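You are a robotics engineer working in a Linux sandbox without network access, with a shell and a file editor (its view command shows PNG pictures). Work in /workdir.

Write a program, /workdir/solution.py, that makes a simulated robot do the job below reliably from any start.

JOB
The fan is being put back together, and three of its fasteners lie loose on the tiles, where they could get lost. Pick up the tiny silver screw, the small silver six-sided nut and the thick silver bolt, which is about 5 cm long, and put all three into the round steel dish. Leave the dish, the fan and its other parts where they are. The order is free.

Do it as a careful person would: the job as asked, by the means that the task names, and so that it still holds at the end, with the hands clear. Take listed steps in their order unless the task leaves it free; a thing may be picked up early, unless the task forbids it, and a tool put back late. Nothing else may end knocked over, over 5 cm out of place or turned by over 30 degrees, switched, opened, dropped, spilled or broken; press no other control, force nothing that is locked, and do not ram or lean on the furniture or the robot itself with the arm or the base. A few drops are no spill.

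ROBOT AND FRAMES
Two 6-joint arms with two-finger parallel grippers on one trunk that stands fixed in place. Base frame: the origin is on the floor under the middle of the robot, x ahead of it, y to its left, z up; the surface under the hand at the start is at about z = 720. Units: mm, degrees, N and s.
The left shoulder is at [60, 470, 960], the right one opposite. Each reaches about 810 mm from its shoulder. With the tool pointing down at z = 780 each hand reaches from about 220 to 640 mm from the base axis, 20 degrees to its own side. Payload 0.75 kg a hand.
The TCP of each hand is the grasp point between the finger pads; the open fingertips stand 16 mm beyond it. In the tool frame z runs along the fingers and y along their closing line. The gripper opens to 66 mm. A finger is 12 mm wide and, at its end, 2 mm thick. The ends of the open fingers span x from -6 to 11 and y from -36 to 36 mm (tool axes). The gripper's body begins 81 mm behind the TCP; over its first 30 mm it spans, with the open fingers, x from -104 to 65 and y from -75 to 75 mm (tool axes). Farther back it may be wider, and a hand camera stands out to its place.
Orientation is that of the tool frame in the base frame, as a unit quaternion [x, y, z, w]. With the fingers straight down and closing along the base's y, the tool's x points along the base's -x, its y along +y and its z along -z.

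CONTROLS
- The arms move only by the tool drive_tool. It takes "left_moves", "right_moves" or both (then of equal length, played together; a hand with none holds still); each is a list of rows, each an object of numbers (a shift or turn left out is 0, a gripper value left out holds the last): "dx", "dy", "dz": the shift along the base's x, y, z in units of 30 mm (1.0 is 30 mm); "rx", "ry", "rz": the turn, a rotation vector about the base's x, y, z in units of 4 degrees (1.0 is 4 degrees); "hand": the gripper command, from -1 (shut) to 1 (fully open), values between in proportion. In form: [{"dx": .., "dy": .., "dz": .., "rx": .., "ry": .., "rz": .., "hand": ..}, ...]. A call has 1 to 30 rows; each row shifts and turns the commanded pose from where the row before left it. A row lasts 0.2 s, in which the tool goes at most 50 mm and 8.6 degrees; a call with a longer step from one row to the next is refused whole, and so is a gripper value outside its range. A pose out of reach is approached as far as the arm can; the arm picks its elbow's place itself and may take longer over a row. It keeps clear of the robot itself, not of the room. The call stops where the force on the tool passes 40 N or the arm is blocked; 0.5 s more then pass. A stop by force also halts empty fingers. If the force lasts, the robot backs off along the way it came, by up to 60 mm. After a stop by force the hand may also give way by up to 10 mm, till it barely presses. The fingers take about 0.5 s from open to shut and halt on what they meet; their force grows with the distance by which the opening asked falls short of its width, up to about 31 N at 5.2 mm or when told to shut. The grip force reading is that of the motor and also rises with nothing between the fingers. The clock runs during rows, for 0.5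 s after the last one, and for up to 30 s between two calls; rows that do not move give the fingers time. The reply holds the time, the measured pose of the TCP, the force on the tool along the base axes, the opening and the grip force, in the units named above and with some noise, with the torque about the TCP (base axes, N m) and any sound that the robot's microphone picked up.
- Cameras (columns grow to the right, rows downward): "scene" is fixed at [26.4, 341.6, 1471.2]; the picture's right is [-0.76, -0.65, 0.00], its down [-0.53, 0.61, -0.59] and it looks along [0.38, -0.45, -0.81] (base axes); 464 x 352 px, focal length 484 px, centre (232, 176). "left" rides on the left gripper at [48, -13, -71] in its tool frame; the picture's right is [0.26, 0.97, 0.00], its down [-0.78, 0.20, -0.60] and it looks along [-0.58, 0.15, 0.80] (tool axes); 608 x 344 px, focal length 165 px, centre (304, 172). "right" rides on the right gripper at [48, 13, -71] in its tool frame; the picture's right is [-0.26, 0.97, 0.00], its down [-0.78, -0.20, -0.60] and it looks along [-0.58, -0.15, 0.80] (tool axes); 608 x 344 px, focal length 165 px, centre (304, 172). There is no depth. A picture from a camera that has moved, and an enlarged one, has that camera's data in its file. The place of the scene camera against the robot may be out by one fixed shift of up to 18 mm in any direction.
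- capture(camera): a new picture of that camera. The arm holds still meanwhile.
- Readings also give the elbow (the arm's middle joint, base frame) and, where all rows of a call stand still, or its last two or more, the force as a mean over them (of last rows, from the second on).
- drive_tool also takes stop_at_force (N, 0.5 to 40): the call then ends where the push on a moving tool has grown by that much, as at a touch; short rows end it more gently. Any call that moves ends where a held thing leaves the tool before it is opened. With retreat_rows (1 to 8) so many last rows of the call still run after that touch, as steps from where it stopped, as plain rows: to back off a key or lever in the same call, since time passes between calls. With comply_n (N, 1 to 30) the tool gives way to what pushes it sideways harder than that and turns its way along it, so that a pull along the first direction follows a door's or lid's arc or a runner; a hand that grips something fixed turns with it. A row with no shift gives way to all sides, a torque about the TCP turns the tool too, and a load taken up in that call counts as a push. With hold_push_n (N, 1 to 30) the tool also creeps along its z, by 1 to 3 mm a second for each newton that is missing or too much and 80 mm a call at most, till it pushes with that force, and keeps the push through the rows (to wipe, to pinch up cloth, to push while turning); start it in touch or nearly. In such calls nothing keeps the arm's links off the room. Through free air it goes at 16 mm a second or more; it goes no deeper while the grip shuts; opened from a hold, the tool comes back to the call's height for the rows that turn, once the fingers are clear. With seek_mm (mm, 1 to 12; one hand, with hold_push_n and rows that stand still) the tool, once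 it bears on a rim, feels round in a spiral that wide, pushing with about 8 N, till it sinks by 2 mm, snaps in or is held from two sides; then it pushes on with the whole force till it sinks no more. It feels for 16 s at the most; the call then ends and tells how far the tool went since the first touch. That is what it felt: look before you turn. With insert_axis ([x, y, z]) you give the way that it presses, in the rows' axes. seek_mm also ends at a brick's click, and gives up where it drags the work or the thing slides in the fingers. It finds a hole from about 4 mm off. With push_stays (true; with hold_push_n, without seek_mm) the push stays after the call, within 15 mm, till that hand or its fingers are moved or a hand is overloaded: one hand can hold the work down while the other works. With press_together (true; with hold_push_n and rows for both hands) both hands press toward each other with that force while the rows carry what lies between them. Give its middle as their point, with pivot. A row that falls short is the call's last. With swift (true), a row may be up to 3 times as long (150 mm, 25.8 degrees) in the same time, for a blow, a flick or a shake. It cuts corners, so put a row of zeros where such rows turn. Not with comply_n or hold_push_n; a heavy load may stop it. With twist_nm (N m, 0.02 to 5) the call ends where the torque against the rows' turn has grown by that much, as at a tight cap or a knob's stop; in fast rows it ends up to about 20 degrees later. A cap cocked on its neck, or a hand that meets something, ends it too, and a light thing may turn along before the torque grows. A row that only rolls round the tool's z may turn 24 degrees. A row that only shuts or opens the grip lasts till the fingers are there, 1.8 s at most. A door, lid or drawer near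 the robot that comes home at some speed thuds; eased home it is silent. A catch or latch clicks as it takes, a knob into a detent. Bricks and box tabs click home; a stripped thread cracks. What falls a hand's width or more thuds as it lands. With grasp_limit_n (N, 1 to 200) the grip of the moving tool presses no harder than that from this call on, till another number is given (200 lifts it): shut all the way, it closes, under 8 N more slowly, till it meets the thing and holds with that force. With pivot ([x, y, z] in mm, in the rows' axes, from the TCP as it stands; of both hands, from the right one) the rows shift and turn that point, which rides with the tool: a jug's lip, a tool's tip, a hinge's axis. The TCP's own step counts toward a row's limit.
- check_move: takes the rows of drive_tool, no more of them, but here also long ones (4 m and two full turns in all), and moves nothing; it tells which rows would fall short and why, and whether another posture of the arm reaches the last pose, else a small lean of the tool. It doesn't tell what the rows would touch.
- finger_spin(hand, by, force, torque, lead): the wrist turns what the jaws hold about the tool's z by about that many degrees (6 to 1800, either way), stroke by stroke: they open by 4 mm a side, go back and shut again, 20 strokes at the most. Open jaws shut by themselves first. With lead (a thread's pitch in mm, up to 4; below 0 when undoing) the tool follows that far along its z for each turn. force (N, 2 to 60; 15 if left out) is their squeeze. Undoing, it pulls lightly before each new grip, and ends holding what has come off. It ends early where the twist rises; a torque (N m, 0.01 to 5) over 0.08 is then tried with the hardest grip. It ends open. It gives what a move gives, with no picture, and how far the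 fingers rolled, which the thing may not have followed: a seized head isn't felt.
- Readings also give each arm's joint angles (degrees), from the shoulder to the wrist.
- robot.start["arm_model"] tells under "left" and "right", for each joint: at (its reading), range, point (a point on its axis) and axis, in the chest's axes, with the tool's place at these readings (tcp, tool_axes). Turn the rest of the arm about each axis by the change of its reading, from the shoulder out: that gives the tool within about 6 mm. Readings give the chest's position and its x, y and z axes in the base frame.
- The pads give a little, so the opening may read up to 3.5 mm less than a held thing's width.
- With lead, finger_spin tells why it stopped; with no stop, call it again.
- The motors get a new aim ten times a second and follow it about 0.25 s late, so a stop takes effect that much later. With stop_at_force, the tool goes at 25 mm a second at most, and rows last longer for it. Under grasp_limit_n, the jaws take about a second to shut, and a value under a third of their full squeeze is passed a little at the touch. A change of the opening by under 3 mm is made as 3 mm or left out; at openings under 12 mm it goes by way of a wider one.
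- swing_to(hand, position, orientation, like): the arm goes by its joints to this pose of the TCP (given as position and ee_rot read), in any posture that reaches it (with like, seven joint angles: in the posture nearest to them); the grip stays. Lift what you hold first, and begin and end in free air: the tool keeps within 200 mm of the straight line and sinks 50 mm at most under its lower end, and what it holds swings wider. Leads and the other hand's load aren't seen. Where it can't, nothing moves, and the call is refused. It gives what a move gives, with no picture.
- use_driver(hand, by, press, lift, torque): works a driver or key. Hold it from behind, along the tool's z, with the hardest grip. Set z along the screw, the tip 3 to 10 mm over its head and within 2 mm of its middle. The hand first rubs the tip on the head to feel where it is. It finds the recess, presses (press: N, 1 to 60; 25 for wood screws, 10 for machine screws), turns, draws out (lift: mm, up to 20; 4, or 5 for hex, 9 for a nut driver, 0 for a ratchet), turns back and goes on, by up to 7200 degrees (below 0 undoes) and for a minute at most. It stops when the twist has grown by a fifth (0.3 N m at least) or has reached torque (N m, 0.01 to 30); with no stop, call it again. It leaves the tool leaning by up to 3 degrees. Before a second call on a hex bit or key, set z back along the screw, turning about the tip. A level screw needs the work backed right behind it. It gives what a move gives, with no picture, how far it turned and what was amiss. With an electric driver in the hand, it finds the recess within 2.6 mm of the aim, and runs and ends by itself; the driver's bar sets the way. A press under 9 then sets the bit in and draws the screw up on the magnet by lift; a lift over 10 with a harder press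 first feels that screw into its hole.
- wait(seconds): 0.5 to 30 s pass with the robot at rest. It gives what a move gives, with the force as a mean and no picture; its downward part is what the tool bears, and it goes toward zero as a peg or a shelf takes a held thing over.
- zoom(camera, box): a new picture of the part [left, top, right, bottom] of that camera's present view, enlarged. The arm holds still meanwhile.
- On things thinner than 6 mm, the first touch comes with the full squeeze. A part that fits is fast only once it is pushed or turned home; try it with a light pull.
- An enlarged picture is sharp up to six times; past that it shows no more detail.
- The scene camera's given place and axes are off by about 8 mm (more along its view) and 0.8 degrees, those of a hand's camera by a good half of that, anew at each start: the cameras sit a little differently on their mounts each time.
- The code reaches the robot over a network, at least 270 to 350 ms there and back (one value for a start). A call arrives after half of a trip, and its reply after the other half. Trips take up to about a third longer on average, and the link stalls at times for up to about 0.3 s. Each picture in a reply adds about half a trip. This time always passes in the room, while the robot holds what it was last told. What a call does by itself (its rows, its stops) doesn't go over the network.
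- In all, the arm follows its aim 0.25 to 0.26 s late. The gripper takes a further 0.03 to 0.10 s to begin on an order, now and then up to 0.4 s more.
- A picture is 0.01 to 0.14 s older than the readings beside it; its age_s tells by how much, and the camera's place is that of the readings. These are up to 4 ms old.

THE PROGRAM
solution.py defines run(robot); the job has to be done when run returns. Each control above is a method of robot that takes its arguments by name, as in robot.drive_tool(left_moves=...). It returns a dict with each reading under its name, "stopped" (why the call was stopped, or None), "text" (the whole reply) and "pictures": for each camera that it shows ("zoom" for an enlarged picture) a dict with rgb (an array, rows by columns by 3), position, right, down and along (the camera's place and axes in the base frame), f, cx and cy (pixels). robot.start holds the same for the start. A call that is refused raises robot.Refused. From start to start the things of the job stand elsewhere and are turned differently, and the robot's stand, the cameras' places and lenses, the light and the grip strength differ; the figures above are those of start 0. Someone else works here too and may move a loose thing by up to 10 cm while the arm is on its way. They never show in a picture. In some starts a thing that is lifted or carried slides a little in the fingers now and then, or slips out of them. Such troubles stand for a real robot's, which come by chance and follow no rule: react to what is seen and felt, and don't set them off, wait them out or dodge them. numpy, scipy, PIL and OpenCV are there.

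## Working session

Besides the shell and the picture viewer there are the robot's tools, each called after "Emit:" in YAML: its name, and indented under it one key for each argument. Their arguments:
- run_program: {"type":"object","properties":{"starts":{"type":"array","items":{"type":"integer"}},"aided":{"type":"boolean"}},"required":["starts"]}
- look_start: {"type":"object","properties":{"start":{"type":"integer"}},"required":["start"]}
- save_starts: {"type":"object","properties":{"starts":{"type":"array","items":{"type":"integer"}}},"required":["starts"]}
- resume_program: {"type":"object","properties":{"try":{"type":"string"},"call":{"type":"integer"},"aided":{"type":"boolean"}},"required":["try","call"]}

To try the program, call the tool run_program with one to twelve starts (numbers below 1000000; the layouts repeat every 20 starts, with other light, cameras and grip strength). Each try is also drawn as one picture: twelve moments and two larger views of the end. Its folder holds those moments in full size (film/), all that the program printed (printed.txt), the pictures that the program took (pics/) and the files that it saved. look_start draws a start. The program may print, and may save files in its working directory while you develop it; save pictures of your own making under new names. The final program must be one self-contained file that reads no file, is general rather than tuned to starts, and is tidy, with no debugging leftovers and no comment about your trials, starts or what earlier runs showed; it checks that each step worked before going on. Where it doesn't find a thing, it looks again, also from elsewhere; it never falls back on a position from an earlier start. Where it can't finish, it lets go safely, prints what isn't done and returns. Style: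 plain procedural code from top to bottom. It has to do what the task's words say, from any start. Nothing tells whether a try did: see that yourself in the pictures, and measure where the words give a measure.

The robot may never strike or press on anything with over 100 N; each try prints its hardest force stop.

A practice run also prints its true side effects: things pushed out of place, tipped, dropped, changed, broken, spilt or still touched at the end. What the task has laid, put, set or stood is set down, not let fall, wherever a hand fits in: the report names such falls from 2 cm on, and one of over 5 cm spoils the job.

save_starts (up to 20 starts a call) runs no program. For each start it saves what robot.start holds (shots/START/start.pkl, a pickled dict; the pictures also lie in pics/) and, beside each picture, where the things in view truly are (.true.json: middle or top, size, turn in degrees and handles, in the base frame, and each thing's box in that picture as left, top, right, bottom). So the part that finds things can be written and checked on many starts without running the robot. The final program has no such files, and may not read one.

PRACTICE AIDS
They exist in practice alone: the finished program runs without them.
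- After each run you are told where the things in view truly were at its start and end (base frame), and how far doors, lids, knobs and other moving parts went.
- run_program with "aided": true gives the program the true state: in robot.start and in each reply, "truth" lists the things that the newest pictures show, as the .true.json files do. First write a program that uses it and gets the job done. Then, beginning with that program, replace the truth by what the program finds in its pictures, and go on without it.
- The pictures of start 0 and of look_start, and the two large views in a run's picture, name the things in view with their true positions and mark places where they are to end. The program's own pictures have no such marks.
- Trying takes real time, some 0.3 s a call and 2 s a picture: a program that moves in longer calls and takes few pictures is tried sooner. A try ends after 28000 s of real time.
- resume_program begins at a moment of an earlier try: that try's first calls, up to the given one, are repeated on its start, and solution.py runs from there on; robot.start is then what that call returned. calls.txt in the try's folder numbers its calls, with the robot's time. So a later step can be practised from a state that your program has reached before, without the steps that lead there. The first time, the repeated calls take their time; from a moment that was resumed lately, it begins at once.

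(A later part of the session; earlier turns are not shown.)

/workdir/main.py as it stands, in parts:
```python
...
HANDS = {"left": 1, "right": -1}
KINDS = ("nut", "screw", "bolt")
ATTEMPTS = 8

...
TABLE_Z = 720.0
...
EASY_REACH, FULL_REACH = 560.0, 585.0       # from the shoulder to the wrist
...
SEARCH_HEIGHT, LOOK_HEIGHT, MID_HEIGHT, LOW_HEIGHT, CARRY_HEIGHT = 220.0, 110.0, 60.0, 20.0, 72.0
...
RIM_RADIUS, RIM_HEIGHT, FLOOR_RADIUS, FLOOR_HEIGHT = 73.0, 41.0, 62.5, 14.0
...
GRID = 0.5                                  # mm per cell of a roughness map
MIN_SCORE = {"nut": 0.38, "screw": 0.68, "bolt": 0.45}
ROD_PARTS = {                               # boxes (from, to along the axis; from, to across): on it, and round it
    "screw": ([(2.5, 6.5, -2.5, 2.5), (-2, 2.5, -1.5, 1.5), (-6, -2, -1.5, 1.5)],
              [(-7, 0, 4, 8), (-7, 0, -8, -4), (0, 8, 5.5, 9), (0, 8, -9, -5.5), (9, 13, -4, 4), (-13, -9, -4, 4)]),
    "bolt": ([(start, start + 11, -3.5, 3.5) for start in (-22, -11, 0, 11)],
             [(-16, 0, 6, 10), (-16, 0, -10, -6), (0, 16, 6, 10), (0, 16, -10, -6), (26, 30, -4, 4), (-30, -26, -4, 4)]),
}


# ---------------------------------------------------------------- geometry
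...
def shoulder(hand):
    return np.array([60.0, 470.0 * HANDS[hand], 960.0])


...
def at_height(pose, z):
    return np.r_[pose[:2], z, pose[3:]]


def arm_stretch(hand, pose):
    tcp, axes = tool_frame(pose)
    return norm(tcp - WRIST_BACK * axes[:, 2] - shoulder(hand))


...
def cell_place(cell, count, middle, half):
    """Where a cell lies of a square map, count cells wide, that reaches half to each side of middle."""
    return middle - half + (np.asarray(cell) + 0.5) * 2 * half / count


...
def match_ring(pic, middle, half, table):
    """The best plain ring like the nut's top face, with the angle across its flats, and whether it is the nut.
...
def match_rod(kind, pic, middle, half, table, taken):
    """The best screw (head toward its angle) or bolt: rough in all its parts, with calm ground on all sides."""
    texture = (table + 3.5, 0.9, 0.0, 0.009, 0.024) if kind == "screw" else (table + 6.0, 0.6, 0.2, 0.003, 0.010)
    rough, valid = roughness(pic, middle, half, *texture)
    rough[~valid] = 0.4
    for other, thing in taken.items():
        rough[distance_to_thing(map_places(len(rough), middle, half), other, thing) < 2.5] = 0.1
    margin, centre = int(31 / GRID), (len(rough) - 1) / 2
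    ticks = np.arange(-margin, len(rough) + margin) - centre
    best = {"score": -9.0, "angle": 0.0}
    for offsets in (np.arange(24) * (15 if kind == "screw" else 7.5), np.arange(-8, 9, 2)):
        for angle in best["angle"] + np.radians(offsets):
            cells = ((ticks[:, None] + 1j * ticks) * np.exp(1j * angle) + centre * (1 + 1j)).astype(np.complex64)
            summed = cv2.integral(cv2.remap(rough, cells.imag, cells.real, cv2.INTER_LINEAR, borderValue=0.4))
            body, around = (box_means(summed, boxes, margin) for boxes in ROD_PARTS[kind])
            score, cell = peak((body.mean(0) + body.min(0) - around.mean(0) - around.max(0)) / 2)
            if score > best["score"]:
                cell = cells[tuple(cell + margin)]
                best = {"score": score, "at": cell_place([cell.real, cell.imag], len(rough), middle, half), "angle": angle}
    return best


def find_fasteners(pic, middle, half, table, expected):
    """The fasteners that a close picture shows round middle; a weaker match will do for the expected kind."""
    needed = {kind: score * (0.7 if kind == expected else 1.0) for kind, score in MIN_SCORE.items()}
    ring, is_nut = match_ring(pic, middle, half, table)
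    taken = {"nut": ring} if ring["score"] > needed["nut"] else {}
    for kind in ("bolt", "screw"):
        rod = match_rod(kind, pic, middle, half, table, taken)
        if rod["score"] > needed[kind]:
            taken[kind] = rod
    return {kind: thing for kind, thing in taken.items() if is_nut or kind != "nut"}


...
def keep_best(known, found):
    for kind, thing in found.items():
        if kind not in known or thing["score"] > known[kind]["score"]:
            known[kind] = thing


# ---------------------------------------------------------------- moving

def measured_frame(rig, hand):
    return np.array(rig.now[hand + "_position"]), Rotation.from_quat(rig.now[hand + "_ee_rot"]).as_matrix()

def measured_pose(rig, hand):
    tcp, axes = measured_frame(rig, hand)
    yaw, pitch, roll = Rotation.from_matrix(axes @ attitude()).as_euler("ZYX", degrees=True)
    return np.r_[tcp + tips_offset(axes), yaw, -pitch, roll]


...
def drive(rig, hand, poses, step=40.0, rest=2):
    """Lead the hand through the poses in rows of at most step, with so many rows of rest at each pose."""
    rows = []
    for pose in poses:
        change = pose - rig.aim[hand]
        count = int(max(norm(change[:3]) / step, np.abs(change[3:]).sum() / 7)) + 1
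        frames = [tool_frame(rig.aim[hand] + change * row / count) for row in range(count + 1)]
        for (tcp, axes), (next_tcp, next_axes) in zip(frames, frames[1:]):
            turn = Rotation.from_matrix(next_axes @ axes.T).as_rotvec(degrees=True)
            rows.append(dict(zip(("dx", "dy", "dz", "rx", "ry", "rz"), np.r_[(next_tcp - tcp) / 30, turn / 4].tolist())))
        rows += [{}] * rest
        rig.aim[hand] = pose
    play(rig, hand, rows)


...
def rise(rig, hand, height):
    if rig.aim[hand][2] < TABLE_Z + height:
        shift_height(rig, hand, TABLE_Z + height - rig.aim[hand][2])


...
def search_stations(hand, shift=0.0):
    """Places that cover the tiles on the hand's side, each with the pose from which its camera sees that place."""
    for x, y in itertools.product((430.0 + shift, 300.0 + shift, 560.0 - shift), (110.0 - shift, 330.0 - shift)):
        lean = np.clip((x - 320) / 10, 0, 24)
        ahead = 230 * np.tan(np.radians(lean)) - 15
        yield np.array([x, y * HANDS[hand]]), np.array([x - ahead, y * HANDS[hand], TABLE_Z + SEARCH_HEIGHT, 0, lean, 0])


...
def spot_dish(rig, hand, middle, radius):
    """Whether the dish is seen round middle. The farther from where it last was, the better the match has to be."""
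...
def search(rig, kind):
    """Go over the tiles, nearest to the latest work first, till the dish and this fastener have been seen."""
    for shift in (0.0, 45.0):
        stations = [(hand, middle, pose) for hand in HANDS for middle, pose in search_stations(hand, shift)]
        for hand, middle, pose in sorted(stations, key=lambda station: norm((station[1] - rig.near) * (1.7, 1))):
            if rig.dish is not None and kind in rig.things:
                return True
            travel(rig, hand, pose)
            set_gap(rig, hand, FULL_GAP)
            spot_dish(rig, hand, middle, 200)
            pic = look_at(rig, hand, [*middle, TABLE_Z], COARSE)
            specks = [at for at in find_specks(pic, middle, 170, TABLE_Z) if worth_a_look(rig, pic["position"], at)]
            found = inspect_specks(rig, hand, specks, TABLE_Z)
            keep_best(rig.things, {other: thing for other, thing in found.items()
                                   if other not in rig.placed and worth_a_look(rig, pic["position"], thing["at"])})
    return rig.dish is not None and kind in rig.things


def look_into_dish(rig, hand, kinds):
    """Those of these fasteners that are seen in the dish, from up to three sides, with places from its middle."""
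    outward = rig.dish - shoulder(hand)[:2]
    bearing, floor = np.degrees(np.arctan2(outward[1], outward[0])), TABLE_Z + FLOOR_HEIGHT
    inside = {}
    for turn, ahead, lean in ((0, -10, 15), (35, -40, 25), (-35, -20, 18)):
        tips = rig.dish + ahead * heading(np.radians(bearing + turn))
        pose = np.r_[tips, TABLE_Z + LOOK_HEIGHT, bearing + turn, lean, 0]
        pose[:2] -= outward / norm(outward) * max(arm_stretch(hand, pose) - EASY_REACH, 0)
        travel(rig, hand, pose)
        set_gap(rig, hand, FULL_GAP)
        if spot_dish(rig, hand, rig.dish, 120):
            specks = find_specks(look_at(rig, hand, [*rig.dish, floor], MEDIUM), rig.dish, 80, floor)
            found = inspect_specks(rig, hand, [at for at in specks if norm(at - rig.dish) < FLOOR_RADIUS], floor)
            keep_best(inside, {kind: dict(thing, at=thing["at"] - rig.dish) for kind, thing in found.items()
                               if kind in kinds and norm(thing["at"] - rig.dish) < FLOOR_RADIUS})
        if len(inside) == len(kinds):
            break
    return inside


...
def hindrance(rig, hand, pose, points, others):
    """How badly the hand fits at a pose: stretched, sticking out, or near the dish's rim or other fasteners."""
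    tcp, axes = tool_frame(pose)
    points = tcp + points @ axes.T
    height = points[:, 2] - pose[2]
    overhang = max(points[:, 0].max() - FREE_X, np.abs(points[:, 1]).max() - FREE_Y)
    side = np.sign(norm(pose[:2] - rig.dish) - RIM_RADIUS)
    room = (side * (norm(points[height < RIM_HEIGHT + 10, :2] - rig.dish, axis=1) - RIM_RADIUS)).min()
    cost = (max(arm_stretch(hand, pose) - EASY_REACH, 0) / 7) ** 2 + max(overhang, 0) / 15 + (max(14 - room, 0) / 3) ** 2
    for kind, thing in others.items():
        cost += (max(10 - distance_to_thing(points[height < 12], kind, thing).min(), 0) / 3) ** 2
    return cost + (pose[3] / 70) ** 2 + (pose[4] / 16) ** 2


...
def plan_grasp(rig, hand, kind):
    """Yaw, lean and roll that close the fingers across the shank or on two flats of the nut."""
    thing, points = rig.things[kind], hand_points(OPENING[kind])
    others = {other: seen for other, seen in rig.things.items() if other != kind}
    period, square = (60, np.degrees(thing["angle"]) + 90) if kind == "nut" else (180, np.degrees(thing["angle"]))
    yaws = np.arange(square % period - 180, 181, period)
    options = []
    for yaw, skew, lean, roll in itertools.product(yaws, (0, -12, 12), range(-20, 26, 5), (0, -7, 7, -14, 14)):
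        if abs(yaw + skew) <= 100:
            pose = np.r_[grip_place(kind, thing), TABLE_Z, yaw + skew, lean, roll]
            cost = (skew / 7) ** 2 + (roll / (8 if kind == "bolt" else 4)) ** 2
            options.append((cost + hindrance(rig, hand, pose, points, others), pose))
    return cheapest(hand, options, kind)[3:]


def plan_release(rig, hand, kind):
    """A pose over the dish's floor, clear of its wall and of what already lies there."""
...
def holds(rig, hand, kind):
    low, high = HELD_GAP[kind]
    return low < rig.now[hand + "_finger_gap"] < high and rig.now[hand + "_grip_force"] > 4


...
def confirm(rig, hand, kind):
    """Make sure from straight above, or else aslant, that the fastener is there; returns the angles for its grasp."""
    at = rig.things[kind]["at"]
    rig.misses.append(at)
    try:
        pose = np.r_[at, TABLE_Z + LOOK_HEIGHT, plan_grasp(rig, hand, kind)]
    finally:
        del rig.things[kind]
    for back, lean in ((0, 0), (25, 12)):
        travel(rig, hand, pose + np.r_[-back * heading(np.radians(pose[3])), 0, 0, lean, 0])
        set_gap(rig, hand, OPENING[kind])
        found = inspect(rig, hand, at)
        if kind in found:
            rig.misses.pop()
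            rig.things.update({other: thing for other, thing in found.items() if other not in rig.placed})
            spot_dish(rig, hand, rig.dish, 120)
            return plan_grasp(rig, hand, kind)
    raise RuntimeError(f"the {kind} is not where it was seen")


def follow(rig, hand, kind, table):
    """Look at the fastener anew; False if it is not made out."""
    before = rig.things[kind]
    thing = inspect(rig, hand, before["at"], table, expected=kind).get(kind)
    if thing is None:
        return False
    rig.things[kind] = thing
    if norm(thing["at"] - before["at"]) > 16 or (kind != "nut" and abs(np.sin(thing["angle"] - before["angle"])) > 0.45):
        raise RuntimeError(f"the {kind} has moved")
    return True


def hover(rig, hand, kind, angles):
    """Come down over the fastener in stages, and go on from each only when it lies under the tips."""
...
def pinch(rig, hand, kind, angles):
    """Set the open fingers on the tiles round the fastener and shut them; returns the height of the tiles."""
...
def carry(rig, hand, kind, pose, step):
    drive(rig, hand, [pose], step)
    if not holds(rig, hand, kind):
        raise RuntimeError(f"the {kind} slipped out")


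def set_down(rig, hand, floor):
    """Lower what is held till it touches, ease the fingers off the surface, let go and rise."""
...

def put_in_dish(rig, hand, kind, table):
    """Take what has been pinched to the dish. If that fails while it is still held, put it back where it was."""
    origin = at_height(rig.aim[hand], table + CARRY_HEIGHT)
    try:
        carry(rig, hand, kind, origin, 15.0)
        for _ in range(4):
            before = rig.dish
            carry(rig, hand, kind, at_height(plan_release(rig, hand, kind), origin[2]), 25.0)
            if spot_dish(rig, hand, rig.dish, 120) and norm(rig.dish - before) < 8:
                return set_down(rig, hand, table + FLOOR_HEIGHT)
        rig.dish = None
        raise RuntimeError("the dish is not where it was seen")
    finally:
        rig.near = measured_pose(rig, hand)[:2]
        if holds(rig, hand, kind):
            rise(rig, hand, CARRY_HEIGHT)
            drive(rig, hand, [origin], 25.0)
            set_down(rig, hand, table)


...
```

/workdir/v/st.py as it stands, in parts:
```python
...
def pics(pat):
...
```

```bash
cd /workdir; cp main.py v/main_009.py; grep -h "look_into_dish  ->" runs/009_*/trace.txt | grep -o "[a-z]*:[01]\.[0-9]*" | sort | awk -F: '{a[$1]=a[$1]" "$2} END{for(k in a) print k,a[k]}'; grep -h "fit_mount" runs/009_*/trace.txt | cut -c1-110
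python3 - <<'E'
import re
s=open('main.py').read()
def rep(a,b):
    global s
    assert s.count(a)==1,(s.count(a),a)
    s=s.replace(a,b)
rep('''MIN_SCORE = {"nut": 0.38, "screw": 0.68, "bolt": 0.45}
''','''MIN_SCORE = {"nut": 0.36, "screw": 0.68, "bolt": 0.45}      # worth a closer look
SURE_SCORE = {"nut": 0.44, "screw": 0.82, "bolt": 0.55}     # beyond doubt
''')
rep('''    needed = {kind: score * (0.7 if kind == expected else 1.0) for kind, score in MIN_SCORE.items()}''',
    '''    needed = {kind: score * (0.7 if kind == expected else 1.0) for kind, score in MIN_SCORE.items()}''')
rep('''    return {kind: thing for kind, thing in taken.items() if is_nut or kind != "nut"}
''','''    return {kind: thing for kind, thing in taken.items() if is_nut or kind == expected or kind != "nut"}
''')
rep('''            known[kind] = thing

''','''            known[kind] = thing


def is_sure(known, kind):
    return kind in known and known[kind]["score"] > SURE_SCORE[kind]

''')
rep('''    """Go over the tiles, nearest to the latest work first, till the dish and this fastener have been seen."""''',
'''    """Go over the tiles, nearest to the latest work first, till the dish and this fastener have been seen.

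    A doubtful match counts only when a whole round has shown no better one.
    """''')
rep('''            if rig.dish is not None and kind in rig.things:
                return True
            travel''','''            if rig.dish is not None and is_sure(rig.things, kind):
                break
            travel''')
rep('''    return rig.dish is not None and kind in rig.things

''','''        if rig.dish is not None and kind in rig.things:
            return True
    return False

''')
rep('''                               if kind in kinds and norm(thing["at"] - rig.dish) < FLOOR_RADIUS})''',
    '''                               if kind in kinds and is_sure(found, kind) and norm(thing["at"] - rig.dish) < FLOOR_RADIUS})''')
# variety after failures
rep('''    """Yaw, lean and roll that close the fingers across the shank or on two flats of the nut."""''',
    '''    """Yaw, lean and roll that close the fingers across the shank or on two flats of the nut, unlike earlier tries."""''')
rep('''            cost = (skew / 7) ** 2 + (roll / (8 if kind == "bolt" else 4)) ** 2
''','''            cost = (skew / 7) ** 2 + (roll / (8 if kind == "bolt" else 4)) ** 2
            cost += sum(0.5 for angles in rig.grasps[kind] if norm(angles - pose[3:]) < 9)
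''')
a=s.index('def put_in_dish'); 
s=s[:a]+'''def put_in_dish(rig, hand, kind, origin):
    """Lift what has been pinched to the pose origin, carry it over the dish as last seen and set it down there."""
    carry(rig, hand, kind, origin, 15.0)
    for _ in range(4):
        before = rig.dish
        carry(rig, hand, kind, at_height(plan_release(rig, hand, kind), origin[2]), 25.0)
        if spot_dish(rig, hand, rig.dish, 120) and norm(rig.dish - before) < 8:
            set_down(rig, hand, origin[2] - CARRY_HEIGHT + FLOOR_HEIGHT)
            return
    rig.dish = None
    raise RuntimeError("the dish is not where it was seen")


def put_back(rig, hand, origin):
    rise(rig, hand, CARRY_HEIGHT)
    drive(rig, hand, [origin], 25.0)
    set_down(rig, hand, origin[2] - CARRY_HEIGHT)


def attempt(step, rig, *arguments):
    """Run a step; if it fails, say why."""
    try:
        step(rig, *arguments)
    except (RuntimeError, rig.robot.Refused) as trouble:
        print(trouble)


def transfer(rig, kind):
    """One try to find a fastener and get it into the dish. What can't be set down there is put back."""
    rig.tries[kind] -= 1
    if not search(rig, kind):
        rig.tries[kind] = 0
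        return
    rig.near = rig.things[kind]["at"]
    hand = min(HANDS, key=lambda side: norm(rig.near - shoulder(side)[:2]))
    angles = confirm(rig, hand, kind)
    rig.grasps[kind].append(angles)
    hover(rig, hand, kind, angles)
    table = pinch(rig, hand, kind, angles)
    del rig.things[kind]

    origin = at_height(rig.aim[hand], table + CARRY_HEIGHT)
    attempt(put_in_dish, rig, hand, kind, origin)
    for _ in range(3):
        if holds(rig, hand, kind):
            attempt(put_back, rig, hand, origin)
    rig.near = measured_pose(rig, hand)[:2]
    if rig.dish is not None:
        rig.placed = look_into_dish(rig, hand, [*rig.placed, kind])


def run(robot):
    rig = SimpleNamespace(
        robot=robot, now=robot.start,                               # the latest readings
        mount={hand: np.zeros(3) for hand in HANDS},                # each camera's shift on its mount
        lag={hand: np.r_[0, 0, 6.0, 0, 0, 0] for hand in HANDS},    # measured less commanded pose
        dish=None, things={}, placed={},                            # what was seen on the tiles and in the dish
        near=np.array([350.0, 0.0]), misses=[],                     # where to search first; where nothing was
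        tries=dict.fromkeys(KINDS, TRIES),                          # how many are left
        grasps={kind: [] for kind in KINDS})                        # the angles used so far
    rig.aim = {hand: measured_pose(rig, hand) for hand in HANDS}    # the commanded poses
    for hand in HANDS:
        attempt(calibrate, rig, hand)
    while wanted := [kind for kind in KINDS if kind not in rig.placed and rig.tries[kind] > 0]:
        attempt(transfer, rig, wanted[0])
    for hand in HANDS:
        attempt(park, rig, hand)
    for kind in KINDS:
        print(f"The {kind} is in the dish." if kind in rig.placed else f"Not done: the {kind} was not seen in the dish.")
'''
rep('ATTEMPTS = 8','TRIES = 8')
open('main.py','w').write(s)
E
python3 -c "import main"; awk 'length>120{print FILENAME": "FNR": "length}' main.py
```

```text
nut  0.48 0.48 0.48 0.52 0.53 0.55 0.56 0.56 0.58 0.58 0.58 0.59 0.59 0.59 0.61 0.62 0.63 0.64 0.67 0.74 0.78 0.79 0.80 0.81 0.81 0.81 0.82 0.84 0.85 0.88 0.91 0.93 0.93 0.94 0.94 0.95
bolt  0.72 0.75 0.76 0.77 0.81 0.84 0.85 0.87 0.90 0.96 0.96 0.97
screw  0.76 0.84 0.89 0.92 0.92 0.94 0.94 0.94 0.97 0.98 0.98 0.98 0.99 0.99 0.99 0.99 0.99 1.00 1.00 1.00 1.00 1.00 1.00 1.00
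  1   0.0   fit_mount (pic) -> (0.76, [-2.5 -0.5  2.5])  
  2   0.0   fit_mount (pic) -> (0.71, [-4.5  0.  -1. ])  
  1   0.0   fit_mount (pic) -> (0.77, [-3.5 -1.2  0. ])  
  2   0.0   fit_mount (pic) -> (0.75, [-5.2 -2.8  0.8])  
  1   0.0   fit_mount (pic) -> (0.82, [-6.5  3.5  4.2])  
  2   0.0   fit_mount (pic) -> (0.79, [ 2.5 -2.8  3.2])  
  1   0.0   fit_mount (pic) -> (0.77, [ 0.   4.  -3.2])  
  2   0.0   fit_mount (pic) -> (0.71, [-1.8 -2.  -1. ])  
  1   0.0   fit_mount (pic) -> (0.76, [ 1.8 -6.2 -3. ])  
  2   0.0   fit_mount (pic) -> (0.76, [ 7.2 -0.5 -5.2])  
  1   0.0   fit_mount (pic) -> (0.70, [0.2 0.  3.8])  
  2   0.0   fit_mount (pic) -> (0.72, [-1.5  1.5 -6.5])  
  1   0.0   fit_mount (pic) -> (0.75, [-3.2  1.5 -8.2])  
  2   0.0   fit_mount (pic) -> (0.74, [-2.5  0.5 -0.5])  
  1   0.0   fit_mount (pic) -> (0.81, [-3.  4.  0.])  
  2   0.0   fit_mount (pic) -> (0.67, [-2.5 -6.5 -0.5])  
  1   0.0   fit_mount (pic) -> (0.58, [-2.8  2.5  3. ])  
  4   6.6   fit_mount (pic) -> (0.78, [-2.8  2.8  3. ])  
  5   6.6   fit_mount (pic) -> (0.60, [-7.2  7.8  0.2])  
  8  13.5   fit_mount (pic) -> (0.65, [-7.   7.8  0. ])  
  1   0.0   fit_mount (pic) -> (0.78, [0.  3.8 2.8])  
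  2   0.0   fit_mount (pic) -> (0.72, [ 1.  -1.2 -3.2])  
  1   0.0   fit_mount (pic) -> (0.59, [-7.8 -0.2 12.2])  
  4   6.3   fit_mount (pic) -> (0.65, [-8.5  0.2 12.2])  
  5   6.3   fit_mount (pic) -> (0.57, [-3.5 -2.   0.8])  
  8  13.7   fit_mount (pic) -> (0.75, [-3.8 -1.8  0.8])  
  1   0.0   fit_mount (pic) -> (0.52, [  9.8  -1.  -11.2])  
  4   6.1   fit_mount (pic) -> (0.78, [ 6.5 -2.2 -5.5])  
  5   6.1   fit_mount (pic) -> (0.69, [ 4.8 -4.  -4.5])  
main.py: 49: 121
main.py: 287: 123
main.py: 354: 121
main.py: 448: 121
main.py: 532: 122
main.py: 548: 121
main.py: 636: 121
main.py: 754: 121
```

```bash
cd /workdir/v; cat > e8.py <<'E'
from st import *
F=[];Tr=[]
for pat in ('008_*','009_*'):
  for e in pics(pat):
    for name,a,r in e.get('calls',[]):
        if name=='find_fasteners':
            ctx=e['stack'][0] if e['stack'] else '-'
            t,isn=m.match_ring(e['pic'],a[0],a[1],a[2])
            ok='nut' in e['T'] and np.linalg.norm(t['at']-e['T']['nut'][:2])<(45 if ctx=='search' else 25)
            (Tr if ok else F).append((round(t['score'],2),bool(isn),ctx,e['run'],e['n'],t['at'].round().tolist()))
print('false & is_nut'); 
for x in sorted([f for f in F if f[1]],reverse=True)[:12]: print(x)
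print('false & not'); 
for x in sorted([f for f in F if not f[1]],reverse=True)[:5]: print(x)
print('true & not is_nut',len(Tr))
for x in sorted([f for f in Tr if not f[1] and f[0]>0.3],reverse=True)[:30]: print(x)
E
python3 e8.py
```

```text
false & is_nut
(0.35, True, 'search', '009_start25', 32, [393.0, -141.0])
(0.35, True, 'hover', '009_start13', 202, [384.0, -144.0])
(0.34, True, 'search', '008_start1', 17, [399.0, -159.0])
(0.32, True, 'hover', '009_start22', 209, [346.0, -160.0])
(0.31, True, 'look_into_dish', '009_start11', 142, [293.0, -24.0])
(0.3, True, 'search', '009_start25', 49, [436.0, -142.0])
(0.3, True, 'search', '009_start19', 34, [372.0, -74.0])
(0.3, True, 'search', '008_start6', 46, [336.0, -142.0])
(0.3, True, 'hover', '008_start1', 108, [427.0, -159.0])
(0.29, True, 'search', '008_start2', 61, [636.0, 227.0])
(0.29, True, 'hover', '009_start14', 163, [387.0, -152.0])
(0.29, True, 'confirm', '009_start16', 129, [454.0, 121.0])
false & not
(0.65, False, 'search', '008_start6', 57, [577.0, 50.0])
(0.64, False, 'search', '008_start6', 54, [576.0, 50.0])
(0.64, False, 'search', '008_start6', 52, [576.0, 50.0])
(0.64, False, 'search', '008_start5', 54, [649.0, 45.0])
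(0.63, False, 'search', '008_start5', 58, [649.0, 45.0])
true & not is_nut 358
(0.47, False, 'hover', '009_start18', 36, [457.0, 168.0])
(0.45, False, 'hover', '009_start18', 28, [456.0, 168.0])
(0.36, False, 'look_into_dish', '009_start19', 113, [351.0, 70.0])
(0.34, False, 'look_into_dish', '009_start17', 173, [325.0, 1.0])
```

```bash
cd /workdir; python3 - <<'E'
s=open('main.py').read()
def rep(a,b):
    global s
    assert s.count(a)==1,(s.count(a),a)
    s=s.replace(a,b)
rep('''MIN_SCORE = {"nut": 0.36, "screw": 0.68, "bolt": 0.45}      # worth a closer look
SURE_SCORE = {"nut": 0.44, "screw": 0.82, "bolt": 0.55}     # beyond doubt
''','''MIN_SCORE = {"nut": 0.37, "screw": 0.68, "bolt": 0.45}      # worth a closer look
SURE_SCORE = {"nut": 0.40, "screw": 0.80, "bolt": 0.52}     # beyond doubt
''')
rep('''        if kind in found:
            rig.misses.pop()''','''        if is_sure(found, kind):
            rig.misses.pop()''')
rep('''    "screw": ([(2.5, 6.5, -2.5, 2.5), (-2, 2.5, -1.5, 1.5), (-6, -2, -1.5, 1.5)],
              [(-7, 0, 4, 8), (-7, 0, -8, -4), (0, 8, 5.5, 9), (0, 8, -9, -5.5), (9, 13, -4, 4), (-13, -9, -4, 4)]),
    "bolt": ([(start, start + 11, -3.5, 3.5) for start in (-22, -11, 0, 11)],
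             [(-16, 0, 6, 10), (-16, 0, -10, -6), (0, 16, 6, 10), (0, 16, -10, -6), (26, 30, -4, 4), (-30, -26, -4, 4)]),
''','''    "screw": ([(2.5, 6.5, -2.5, 2.5), (-2, 2.5, -1.5, 1.5), (-6, -2, -1.5, 1.5)],
              [(-7, 0, 4, 8), (-7, 0, -8, -4), (0, 8, 5.5, 9), (0, 8, -9, -5.5),
               (9, 13, -4, 4), (-13, -9, -4, 4)]),
    "bolt": ([(start, start + 11, -3.5, 3.5) for start in (-22, -11, 0, 11)],
             [(-16, 0, 6, 10), (-16, 0, -10, -6), (0, 16, 6, 10), (0, 16, -10, -6),
              (26, 30, -4, 4), (-30, -26, -4, 4)]),
''')
rep('''                cell = cells[tuple(cell + margin)]
                best = {"score": score, "at": cell_place([cell.real, cell.imag], len(rough), middle, half), "angle": angle}
''','''                cell = cells[tuple(cell + margin)]
                at = cell_place([cell.real, cell.imag], len(rough), middle, half)
                best = {"score": score, "at": at, "angle": angle}
''')
rep('''            turn = Rotation.from_matrix(next_axes @ axes.T).as_rotvec(degrees=True)
            rows.append(dict(zip(("dx", "dy", "dz", "rx", "ry", "rz"), np.r_[(next_tcp - tcp) / 30, turn / 4].tolist())))
''','''            turn = Rotation.from_matrix(next_axes @ axes.T).as_rotvec(degrees=True)
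            values = np.r_[(next_tcp - tcp) / 30, turn / 4].tolist()
            rows.append(dict(zip(("dx", "dy", "dz", "rx", "ry", "rz"), values)))
''')
rep('''        ahead = 230 * np.tan(np.radians(lean)) - 15
        yield np.array([x, y * HANDS[hand]]), np.array([x - ahead, y * HANDS[hand], TABLE_Z + SEARCH_HEIGHT, 0, lean, 0])
''','''        middle, ahead = np.array([x, y * HANDS[hand]]), 230 * np.tan(np.radians(lean)) - 15
        yield middle, np.r_[middle - (ahead, 0), TABLE_Z + SEARCH_HEIGHT, 0, lean, 0]
''')
rep('''            keep_best(inside, {kind: dict(thing, at=thing["at"] - rig.dish) for kind, thing in found.items()
                               if kind in kinds and is_sure(found, kind) and norm(thing["at"] - rig.dish) < FLOOR_RADIUS})
''','''            keep_best(inside, {kind: dict(found[kind], at=found[kind]["at"] - rig.dish) for kind in kinds
                               if is_sure(found, kind) and norm(found[kind]["at"] - rig.dish) < FLOOR_RADIUS})
''')
rep('''    cost = (max(arm_stretch(hand, pose) - EASY_REACH, 0) / 7) ** 2 + max(overhang, 0) / 15 + (max(14 - room, 0) / 3) ** 2
''','''    cost = (max(arm_stretch(hand, pose) - EASY_REACH, 0) / 7) ** 2 + max(overhang, 0) / 15
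    cost += (max(14 - room, 0) / 3) ** 2
''')
rep('''    if norm(thing["at"] - before["at"]) > 16 or (kind != "nut" and abs(np.sin(thing["angle"] - before["angle"])) > 0.45):
''','''    turned = kind != "nut" and abs(np.sin(thing["angle"] - before["angle"])) > 0.45
    if turned or norm(thing["at"] - before["at"]) > 16:
''')
rep('''    for kind in KINDS:
        print(f"The {kind} is in the dish." if kind in rig.placed else f"Not done: the {kind} was not seen in the dish.")
''','''    for kind in KINDS:
        print(f"The {kind} is in the dish." if kind in rig.placed else f"Not done: the {kind} isn't seen in the dish.")
''')
open('main.py','w').write(s)
E
python3 -c "import main"; awk 'length>120{print FILENAME": "FNR": "length}' main.py
```

```text
(no output)
```

Emit:
run_program:
  starts: [100,101,102,103,104,105,106,107,108,109,110,111]
  aided: true

```text
start 100: the program ran to its end; ended at 359 s after 260 calls; force stops 0; side effects: none; picture: runs/010_start100/film.png
truly, at the start (base frame, mm): steel parts dish middle [381.0, 12.0, 741.0], turned -136.0 degrees; pivot nut middle [376.0, 225.0, 723.0], turned -20.0 degrees; pivot bolt middle [413.0, -150.0, 725.0], turned -90.0 degrees; speed knob middle [626.0, 50.0, 737.0], turned -50.0 degrees
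truly, at the end (base frame, mm): plate screw middle [361.0, 7.0, 737.0], turned -99.0 degrees; steel parts dish middle [381.0, 12.0, 741.0], turned -136.0 degrees; pivot nut middle [392.0, 35.0, 737.0], turned -3.0 degrees; pivot bolt middle [392.0, -18.0, 740.0], turned -92.0 degrees
truly, parts that move: fan rotor turns from 0 (shut) to 360 (open) degrees: 0 at the start, 0 to 0 on the way, 0 at the end
The nut is in the dish.
The screw is in the dish.
The bolt is in the dish.

start 101: the program ran to its end; ended at 351 s after 255 calls; force stops 0; side effects: none; picture: runs/010_start101/film.png
truly, at the start (base frame, mm): steel parts dish middle [372.0, -25.0, 741.0], turned 85.0 degrees; pivot nut middle [464.0, 184.0, 723.0], turned 173.0 degrees; pivot bolt middle [413.0, -150.0, 725.0], turned -90.0 degrees; speed knob middle [626.0, 50.0, 737.0], turned -50.0 degrees; cross-head screwdriver middle [775.0, -144.0, 733.0], turned 93.0 degrees; mains cord middle [750.0, -180.0, 731.0]
truly, at the end (base frame, mm): plate screw middle [386.0, 11.0, 737.0], turned -103.0 degrees; steel parts dish middle [372.0, -25.0, 741.0], turned 85.0 degrees; pivot nut middle [346.0, 1.0, 737.0], turned 121.0 degrees; pivot bolt middle [365.0, -58.0, 739.0], turned -87.0 degrees
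truly, parts that move: fan rotor turns from 0 (shut) to 360 (open) degrees: 0 at the start, 0 to 0 on the way, 0 at the end
the nut is not where it was seen
The nut is in the dish.
The screw is in the dish.
The bolt is in the dish.

start 102: the program ran to its end; ended at 295 s after 220 calls; force stops 0; side effects: none; picture: runs/010_start102/film.png
truly, at the start (base frame, mm): steel parts dish middle [310.0, -10.0, 741.0], turned -108.0 degrees; pivot nut middle [529.0, 360.0, 723.0], turned 6.0 degrees; pivot bolt middle [363.0, -150.0, 725.0], turned -90.0 degrees; speed knob middle [576.0, 50.0, 737.0], turned -50.0 degrees; cross-head screwdriver middle [725.0, -144.0, 733.0], turned 93.0 degrees
truly, at the end (base frame, mm): plate screw middle [296.0, -15.0, 737.0], turned -86.0 degrees; steel parts dish middle [310.0, -10.0, 741.0], turned -108.0 degrees; pivot nut middle [331.0, -4.0, 737.0], turned 0.0 degrees; pivot bolt middle [303.0, 7.0, 739.0], turned -81.0 degrees
truly, parts that move: fan rotor turns from 0 (shut) to 360 (open) degrees: 0 at the start, 0 to 0 on the way, 0 at the end
The nut is in the dish.
The screw is in the dish.
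The bolt is in the dish.

start 103: the program ran to its end; ended at 373 s after 279 calls; force stops 0; side effects: none; picture: runs/010_start103/film.png
truly, at the start (base frame, mm): steel parts dish middle [317.0, -15.0, 741.0], turned -10.0 degrees; pivot nut middle [451.0, 186.0, 723.0], turned 98.0 degrees; pivot bolt middle [363.0, -150.0, 725.0], turned -90.0 degrees; speed knob middle [576.0, 50.0, 737.0], turned -50.0 degrees; front guard middle [793.0, 129.0, 930.0], turned 18.0 degrees
truly, at the end (base frame, mm): plate screw middle [296.0, -12.0, 737.0], turned -90.0 degrees; steel parts dish middle [317.0, -15.0, 741.0], turned -10.0 degrees; pivot nut middle [340.0, 2.0, 737.0], turned 120.0 degrees; pivot bolt middle [312.0, -48.0, 739.0], turned -93.0 degrees
truly, parts that move: fan rotor turns from 0 (shut) to 360 (open) degrees: 0 at the start, 0 to 0 on the way, 0 at the end
the fingers missed the screw
The nut is in the dish.
The screw is in the dish.
The bolt is in the dish.

start 104: the program ran to its end; ended at 310 s after 223 calls; force stops 0; side effects: none; picture: runs/010_start104/film.png
truly, at the start (base frame, mm): steel parts dish middle [373.0, -6.0, 741.0], turned -180.0 degrees; pivot nut middle [505.0, 237.0, 723.0], turned -1.0 degrees; pivot bolt middle [413.0, -100.0, 725.0], turned -90.0 degrees; speed knob middle [626.0, 100.0, 737.0], turned -50.0 degrees; front guard middle [843.0, 179.0, 930.0], turned 18.0 degrees
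truly, at the end (base frame, mm): plate screw middle [397.0, 15.0, 737.0], turned -95.0 degrees; steel parts dish middle [373.0, -6.0, 741.0], turned -180.0 degrees; pivot nut middle [350.0, 20.0, 737.0], turned -2.0 degrees; pivot bolt middle [375.0, -49.0, 740.0], turned -91.0 degrees
truly, parts that move: fan rotor turns from 0 (shut) to 360 (open) degrees: 0 at the start, 0 to 0 on the way, 0 at the end
The nut is in the dish.
The screw is in the dish.
The bolt is in the dish.

start 105: the program ran to its end; ended at 310 s after 228 calls; force stops 0; side effects: none; picture: runs/010_start105/film.png
truly, at the start (base frame, mm): steel parts dish middle [422.0, 1.0, 741.0], turned 82.0 degrees; pivot nut middle [523.0, 314.0, 723.0], turned -27.0 degrees; pivot bolt middle [413.0, -150.0, 725.0], turned -90.0 degrees; speed knob middle [626.0, 50.0, 737.0], turned -50.0 degrees
truly, at the end (base frame, mm): plate screw middle [400.0, 1.0, 737.0], turned -85.0 degrees; steel parts dish middle [422.0, 1.0, 741.0], turned 82.0 degrees; pivot nut middle [418.0, 39.0, 737.0], turned 74.0 degrees; pivot bolt middle [426.0, -30.0, 740.0], turned -89.0 degrees
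truly, parts that move: fan rotor turns from 0 (shut) to 360 (open) degrees: 0 at the start, 0 to 0 on the way, 0 at the end
The nut is in the dish.
The screw is in the dish.
The bolt is in the dish.

start 106: the program ran to its end; ended at 313 s after 229 calls; force stops 0; side effects: none; picture: runs/010_start106/film.png
truly, at the start (base frame, mm): steel parts dish middle [353.0, -27.0, 741.0], turned 158.0 degrees; pivot nut middle [395.0, 371.0, 723.0], turned -30.0 degrees; pivot bolt middle [363.0, -150.0, 725.0], turned -90.0 degrees
truly, at the end (base frame, mm): plate screw middle [363.0, 0.0, 737.0], turned -82.0 degrees; steel parts dish middle [353.0, -27.0, 741.0], turned 158.0 degrees; pivot nut middle [321.0, -10.0, 737.0], turned 2.0 degrees; pivot bolt middle [362.0, -53.0, 739.0], turned -89.0 degrees
truly, parts that move: fan rotor turns from 0 (shut) to 360 (open) degrees: 0 at the start, 0 to 0 on the way, 0 at the end
The nut is in the dish.
The screw is in the dish.
The bolt is in the dish.

start 107: the program ran to its end; ended at 611 s after 455 calls; force stops 0; side effects: none; picture: runs/010_start107/film.png
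truly, at the start (base frame, mm): steel parts dish middle [386.0, -75.0, 741.0], turned 16.0 degrees; pivot nut middle [434.0, 168.0, 723.0], turned 100.0 degrees; pivot bolt middle [413.0, -200.0, 725.0], turned -90.0 degrees; speed knob middle [626.0, 0.0, 737.0], turned -50.0 degrees; cross-head screwdriver middle [775.0, -194.0, 733.0], turned 93.0 degrees; swing cord toggle middle [711.0, -250.0, 725.0], turned -98.0 degrees; mains cord middle [750.0, -230.0, 731.0]
truly, at the end (base frame, mm): plate screw middle [401.0, -53.0, 737.0], turned -111.0 degrees; steel parts dish middle [386.0, -75.0, 741.0], turned 16.0 degrees; pivot nut middle [364.0, -42.0, 737.0], turned 59.0 degrees; pivot bolt middle [384.0, -109.0, 740.0], turned -88.0 degrees
truly, parts that move: fan rotor turns from 0 (shut) to 360 (open) degrees: 0 at the start, 0 to 0 on the way, 0 at the end
the screw is not where it was seen
the screw is not where it was seen
the screw is not where it was seen
the screw is not where it was seen
the screw is not where it was seen
The nut is in the dish.
The screw is in the dish.
The bolt is in the dish.

start 108: the program ran to its end; ended at 259 s after 193 calls; force stops 0; side effects: none; picture: runs/010_start108/film.png
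truly, at the start (base frame, mm): steel parts dish middle [366.0, -33.0, 741.0], turned -101.0 degrees; pivot nut middle [449.0, 240.0, 723.0], turned 27.0 degrees; pivot bolt middle [413.0, -200.0, 725.0], turned -90.0 degrees; speed knob middle [626.0, 0.0, 737.0], turned -50.0 degrees
truly, at the end (base frame, mm): plate screw middle [381.0, -10.0, 737.0], turned -99.0 degrees; steel parts dish middle [366.0, -33.0, 741.0], turned -101.0 degrees; pivot nut middle [347.0, -17.0, 737.0], turned -31.0 degrees; pivot bolt middle [366.0, -65.0, 739.0], turned -91.0 degrees
truly, parts that move: fan rotor turns from 0 (shut) to 360 (open) degrees: 0 at the start, 0 to 0 on the way, 0 at the end
The nut is in the dish.
The screw is in the dish.
The bolt is in the dish.

start 109: the program ran to its end; ended at 254 s after 196 calls; force stops 0; side effects: none; picture: runs/010_start109/film.png
truly, at the start (base frame, mm): steel parts dish middle [377.0, 45.0, 741.0], turned 123.0 degrees; pivot nut middle [435.0, 260.0, 723.0], turned 129.0 degrees; pivot bolt middle [363.0, -100.0, 725.0], turned -90.0 degrees; front guard middle [793.0, 179.0, 930.0], turned 18.0 degrees
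truly, at the end (base frame, mm): plate screw middle [363.0, 35.0, 737.0], turned -84.0 degrees; steel parts dish middle [377.0, 45.0, 741.0], turned 123.0 degrees; pivot nut middle [398.0, 55.0, 737.0], turned 115.0 degrees; pivot bolt middle [391.0, 12.0, 740.0], turned -79.0 degrees; speed knob middle [576.0, 100.0, 737.0], turned -50.0 degrees
truly, parts that move: fan rotor turns from 0 (shut) to 360 (open) degrees: 0 at the start, 0 to 0 on the way, 0 at the end
The nut is in the dish.
The screw is in the dish.
The bolt is in the dish.

start 110: the program ran to its end; ended at 288 s after 212 calls; force stops 0; side effects: none; picture: runs/010_start110/film.png
truly, at the start (base frame, mm): steel parts dish middle [304.0, -21.0, 741.0], turned 171.0 degrees; pivot nut middle [444.0, 262.0, 723.0], turned -176.0 degrees; pivot bolt middle [363.0, -200.0, 725.0], turned -90.0 degrees; speed knob middle [576.0, 0.0, 737.0], turned -50.0 degrees; front guard middle [793.0, 79.0, 930.0], turned 18.0 degrees
truly, at the end (base frame, mm): plate screw middle [329.0, -10.0, 737.0], turned -78.0 degrees; steel parts dish middle [304.0, -21.0, 741.0], turned 171.0 degrees; pivot nut middle [284.0, -10.0, 737.0], turned -177.0 degrees; pivot bolt middle [299.0, -64.0, 740.0], turned -90.0 degrees
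truly, parts that move: fan rotor turns from 0 (shut) to 360 (open) degrees: 0 at the start, 0 to 0 on the way, 0 at the end
The nut is in the dish.
The screw is in the dish.
The bolt is in the dish.

start 111: the program ran to its end; ended at 281 s after 209 calls; force stops 0; side effects: none; picture: runs/010_start111/film.png
truly, at the start (base frame, mm): steel parts dish middle [315.0, -27.0, 741.0], turned 76.0 degrees; pivot nut middle [354.0, 141.0, 723.0], turned -3.0 degrees; pivot bolt middle [363.0, -150.0, 725.0], turned -90.0 degrees; front guard middle [793.0, 129.0, 930.0], turned 18.0 degrees; cross-head screwdriver middle [725.0, -144.0, 733.0], turned 93.0 degrees
truly, at the end (base frame, mm): plate screw middle [294.0, -24.0, 737.0], turned -90.0 degrees; steel parts dish middle [315.0, -27.0, 741.0], turned 76.0 degrees; pivot nut middle [335.0, -3.0, 737.0], turned 3.0 degrees; pivot bolt middle [322.0, -53.0, 739.0], turned -87.0 degrees
truly, parts that move: fan rotor turns from 0 (shut) to 360 (open) degrees: 0 at the start, 0 to 0 on the way, 0 at the end
The nut is in the dish.
The screw is in the dish.
The bolt is in the dish.
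```

```bash
cd /workdir; grep -v "z aim\|set_gap\|find_specks\|-> {}\|match_dish\|spot_dish" runs/010_start107/trace.txt | awk '/look_into_dish  ->/{c++} c==1' | cut -c1-170 | head -110; head -1 runs/010_start107/trace.txt
```

```text
104 130.7 look_into_dish  -> {nut:0.54@[-17.4  28.1]/28}  [2.7s]
104 130.7 > search (screw)
104 130.7 search  -> True  
104 130.7 > confirm (right, screw)
104 130.7   plan_grasp (right, screw) -> [-68.   0.   0.]  
106 143.3   travel (right, [ 223. -133.  830.  -68.    0.    0.]) -> None  
109 147.5   travel (right, [ 213.7 -109.8  830.   -68.    12.     0. ]) -> None  
110 147.5   !! confirm the screw is not where it was seen
110 147.5 PRINT the screw is not where it was seen
110 147.5 > search (screw)
111 152.4   travel (right, [ 315. -110.  940.    0.    0.    0.]) -> None  
115 153.9   find_fasteners (pic, [263.2 -74.8], 50, 720.00, None) -> {screw:0.74@[262.5 -74.5]/231}  
117 153.9   find_fasteners (pic, [ 224.8 -146.8], 50, 720.00, None) -> {screw:0.81@[ 223.3 -130.7]/114}  
120 153.9   find_fasteners (pic, [ 237.2 -133.8], 50, 720.00, None) -> {screw:0.74@[ 223.  -130.5]/114}  
123 153.9   find_fasteners (pic, [ 249.2 -115.2], 50, 720.00, None) -> {screw:0.71@[262.2 -75.2]/119}  
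123 153.9 search  -> True  [6.0s]
123 153.9 > confirm (right, screw)
123 153.9   plan_grasp (right, screw) -> [-66.   0.   0.]  
124 168.9   travel (right, [ 223.3 -130.7  830.   -66.     0.     0. ]) -> None  
127 173.3   travel (right, [ 213.2 -107.8  830.   -66.    12.     0. ]) -> None  
128 173.3   !! confirm the screw is not where it was seen
128 173.3 PRINT the screw is not where it was seen
128 173.3 > search (screw)
129 178.1   travel (right, [ 315. -110.  940.    0.    0.    0.]) -> None  
133 179.5   find_fasteners (pic, [263.8 -74.2], 50, 720.00, None) -> {screw:0.78@[262.9 -75.4]/111}  
138 189.0   travel (right, [ 315. -330.  940.    0.    0.    0.]) -> None  
141 189.0   find_fasteners (pic, [ 262.2 -227.2], 50, 720.00, None) -> {screw:0.75@[ 262.1 -227.6]/109}  
143 189.0   find_fasteners (pic, [ 288.8 -188.2], 50, 720.00, None) -> {screw:0.73@[ 262.1 -226.5]/245}  
147 189.0   find_fasteners (pic, [ 261.8 -254.8], 50, 720.00, None) -> {screw:0.75@[ 261.8 -227.9]/122}  
149 202.6   travel (left, [315. 110. 940.   0.   0.   0.]) -> None  
152 202.6   find_fasteners (pic, [245.2  68.2], 50, 720.00, None) -> {screw:0.74@[244.3  66.2]/251}  
159 202.6   find_fasteners (pic, [246.2  86.2], 50, 720.00, None) -> {screw:0.76@[243.7  63.6]/115}  
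161 218.0   travel (right, [ 400.3 -110.   940.     0.    11.     0. ]) -> None  
164 218.0   find_fasteners (pic, [ 430.8 -200.2], 50, 720.00, None) -> {bolt:0.56@[ 410.4 -203.9]/172}  
165 218.0   find_fasteners (pic, [ 390.8 -202.8], 50, 720.00, None) -> {bolt:0.62@[ 411.1 -203.7]/172}  
167 225.2   travel (right, [ 400.3 -330.   940.     0.    11.     0. ]) -> None  
172 225.2   find_fasteners (pic, [ 401.8 -205.2], 50, 720.00, None) -> {bolt:0.61@[ 420.  -206.5]/0}  
175 235.6   travel (left, [400.3 110.  940.    0.   11.    0. ]) -> None  
178 235.6   find_fasteners (pic, [444.2 108.8], 50, 720.00, None) -> {screw:0.73@[448. 108.]/180}  
179 240.7   travel (left, [315. 330. 940.   0.   0.   0.]) -> None  
191 255.3   travel (right, [ 472.6 -110.   940.     0.    24.     0. ]) -> None  
200 267.0   travel (left, [400.3 330.  940.    0.   11.    0. ]) -> None  
204 272.8   travel (right, [ 472.6 -330.   940.     0.    24.     0. ]) -> None  
210 281.8   travel (left, [472.6 110.  940.    0.   24.    0. ]) -> None  
217 290.4   travel (left, [472.6 330.  940.    0.   24.    0. ]) -> None  
223 290.4 search  -> True  [34.1s]
223 290.4 > confirm (right, screw)
223 290.4   plan_grasp (right, screw) -> [-69.   0.   0.]  
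225 302.0   travel (right, [262.9 -75.4 830.  -69.    0.    0. ]) -> None  
228 306.2   travel (right, [253.9 -52.1 830.  -69.   12.    0. ]) -> None  
229 306.2   !! confirm the screw is not where it was seen
229 306.2 PRINT the screw is not where it was seen
229 306.2 > search (screw)
230 311.1   travel (right, [ 315. -110.  940.    0.    0.    0.]) -> None  
234 312.5   find_fasteners (pic, [264.2 -75.2], 50, 720.00, None) -> {screw:0.77@[264.  -75.1]/101}  
236 312.5   find_fasteners (pic, [289.8 -32.8], 50, 720.00, None) -> {screw:0.70@[264.3 -73.3]/234}  
239 323.7   travel (left, [315. 110. 940.   0.   0.   0.]) -> None  
242 323.7   find_fasteners (pic, [246.8  65.2], 50, 720.00, None) -> {screw:0.73@[245.   64.1]/249}  
250 336.5   travel (right, [ 315. -330.  940.    0.    0.    0.]) -> None  
253 336.5   find_fasteners (pic, [ 262.8 -227.2], 50, 720.00, None) -> {screw:0.80@[ 263.4 -225.6]/241}  
256 336.5   find_fasteners (pic, [ 289.2 -186.8], 50, 720.00, None) -> {screw:0.74@[ 262.9 -226. ]/234}  
258 336.5 search  -> True  [10.8s]
258 336.5 > confirm (right, screw)
258 336.5   plan_grasp (right, screw) -> [62.  0.  0.]  
259 347.4   travel (right, [ 263.4 -225.6  830.    62.     0.     0. ]) -> None  
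262 351.7   travel (right, [ 251.6 -247.7  830.    62.    12.     0. ]) -> None  
263 351.7   !! confirm the screw is not where it was seen
263 351.7 PRINT the screw is not where it was seen
263 351.7 > search (screw)
264 356.2   travel (right, [ 315. -330.  940.    0.    0.    0.]) -> None  
268 357.9   find_fasteners (pic, [ 263.2 -228.2], 50, 720.00, None) -> {screw:0.78@[ 262.5 -228.2]/107}  
269 357.9   find_fasteners (pic, [ 289.2 -188.8], 50, 720.00, None) -> {screw:0.72@[ 262.  -228.1]/128}  
276 357.9   find_fasteners (pic, [ 261.8 -255.2], 50, 720.00, None) -> {screw:0.74@[ 263. -226.]/245}  
277 371.3   travel (right, [ 315. -110.  940.    0.    0.    0.]) -> None  
280 371.3   find_fasteners (pic, [262.2 -74.2], 50, 720.00, None) -> {screw:0.81@[262.1 -72.8]/244}  
285 371.3   find_fasteners (pic, [ 257.8 -106.8], 50, 720.00, None) -> {screw:0.77@[261.2 -74.6]/107}  
286 371.3 search  -> True  [9.4s]
286 371.3 > confirm (right, screw)
286 371.3   plan_grasp (right, screw) -> [64.  0.  0.]  
287 383.7   travel (right, [262.1 -72.8 830.   64.    0.    0. ]) -> None  
290 387.8   travel (right, [251.2 -95.3 830.   64.   12.    0. ]) -> None  
291 387.8   !! confirm the screw is not where it was seen
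291 387.8 PRINT the screw is not where it was seen
291 387.8 > search (screw)
292 392.4   travel (right, [ 315. -110.  940.    0.    0.    0.]) -> None  
302 405.3   travel (left, [315. 110. 940.   0.   0.   0.]) -> None  
305 405.3   find_fasteners (pic, [245.8  67.8], 50, 720.00, None) -> {screw:0.77@[244.8  66.7]/259}  
313 417.9   travel (right, [ 315. -330.  940.    0.    0.    0.]) -> None  
316 417.9   find_fasteners (pic, [ 262.8 -225.8], 50, 720.00, None) -> {screw:0.75@[ 262.6 -226.1]/111}  
317 417.9   find_fasteners (pic, [ 401.2 -216.8], 50, 720.00, None) -> {screw:0.71@[ 406.  -216.2]/178}  
319 417.9   find_fasteners (pic, [ 289.8 -184.8], 50, 720.00, None) -> {screw:0.69@[ 261.8 -225.8]/135}  
323 417.9   find_fasteners (pic, [ 261.8 -254.8], 50, 720.00, None) -> {screw:0.79@[ 262.8 -224.7]/248}  
324 430.5   travel (right, [ 400.3 -110.   940.     0.    11.     0. ]) -> None  
327 430.5   find_fasteners (pic, [ 431.2 -200.8], 50, 720.00, None) -> {bolt:0.59@[ 410.4 -203.8]/172}  
328 430.5   find_fasteners (pic, [ 391.2 -202.8], 50, 720.00, None) -> {bolt:0.61@[ 410.6 -203.5]/172}  
332 441.3   travel (left, [400.3 110.  940.    0.   11.    0. ]) -> None  
335 441.3   find_fasteners (pic, [443.8 107.8], 50, 720.00, None) -> {screw:0.90@[446.5 107.8]/176}  
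335 441.3 search  -> True  [15.0s]
335 441.3 > confirm (left, screw)
335 441.3   plan_grasp (left, screw) -> [-4.  0.  0.]  
336 445.7   travel (left, [446.5 107.8 830.   -4.    0.    0. ]) -> None  
338 447.2   find_fasteners (pic, [446.5 107.8], 50, 720.00, None) -> {screw:0.93@[450.3 109.1]/180}  
339 447.2   plan_grasp (left, screw) -> [0. 0. 0.]  
339 447.2 confirm  -> [0. 0. 0.]  
339 447.2 > hover (left, screw, [0. 0. 0.])
340 451.6   approach (left, [447.3 109.1 815.    0.    0.    0. ]) -> None err [ 3.2 -2.   2.5  0.1  0.3 -0.8] 
341 451.6   find_fasteners (pic, [450.3 109.1], 50, 720.00, screw) -> {screw:0.78@[450.  108.8]/180}  
341 451.6   miss (left, screw) -> [3.4 1.7]  
342 455.7   approach (left, [447.  108.8 780.    0.    0.    0. ]) -> None err [-1.4  1.2 -4.2  0.1 -0.1 -0.3] 
343 455.7   find_fasteners (pic, [450.  108.8], 50, 720.00, screw) -> {screw:0.83@[451.3 110.1]/180}  
  0   0.0 truth {dish:[386. -75. 741.], nut:[434. 168. 723.], bolt:[ 413. -200.  725.]}
```

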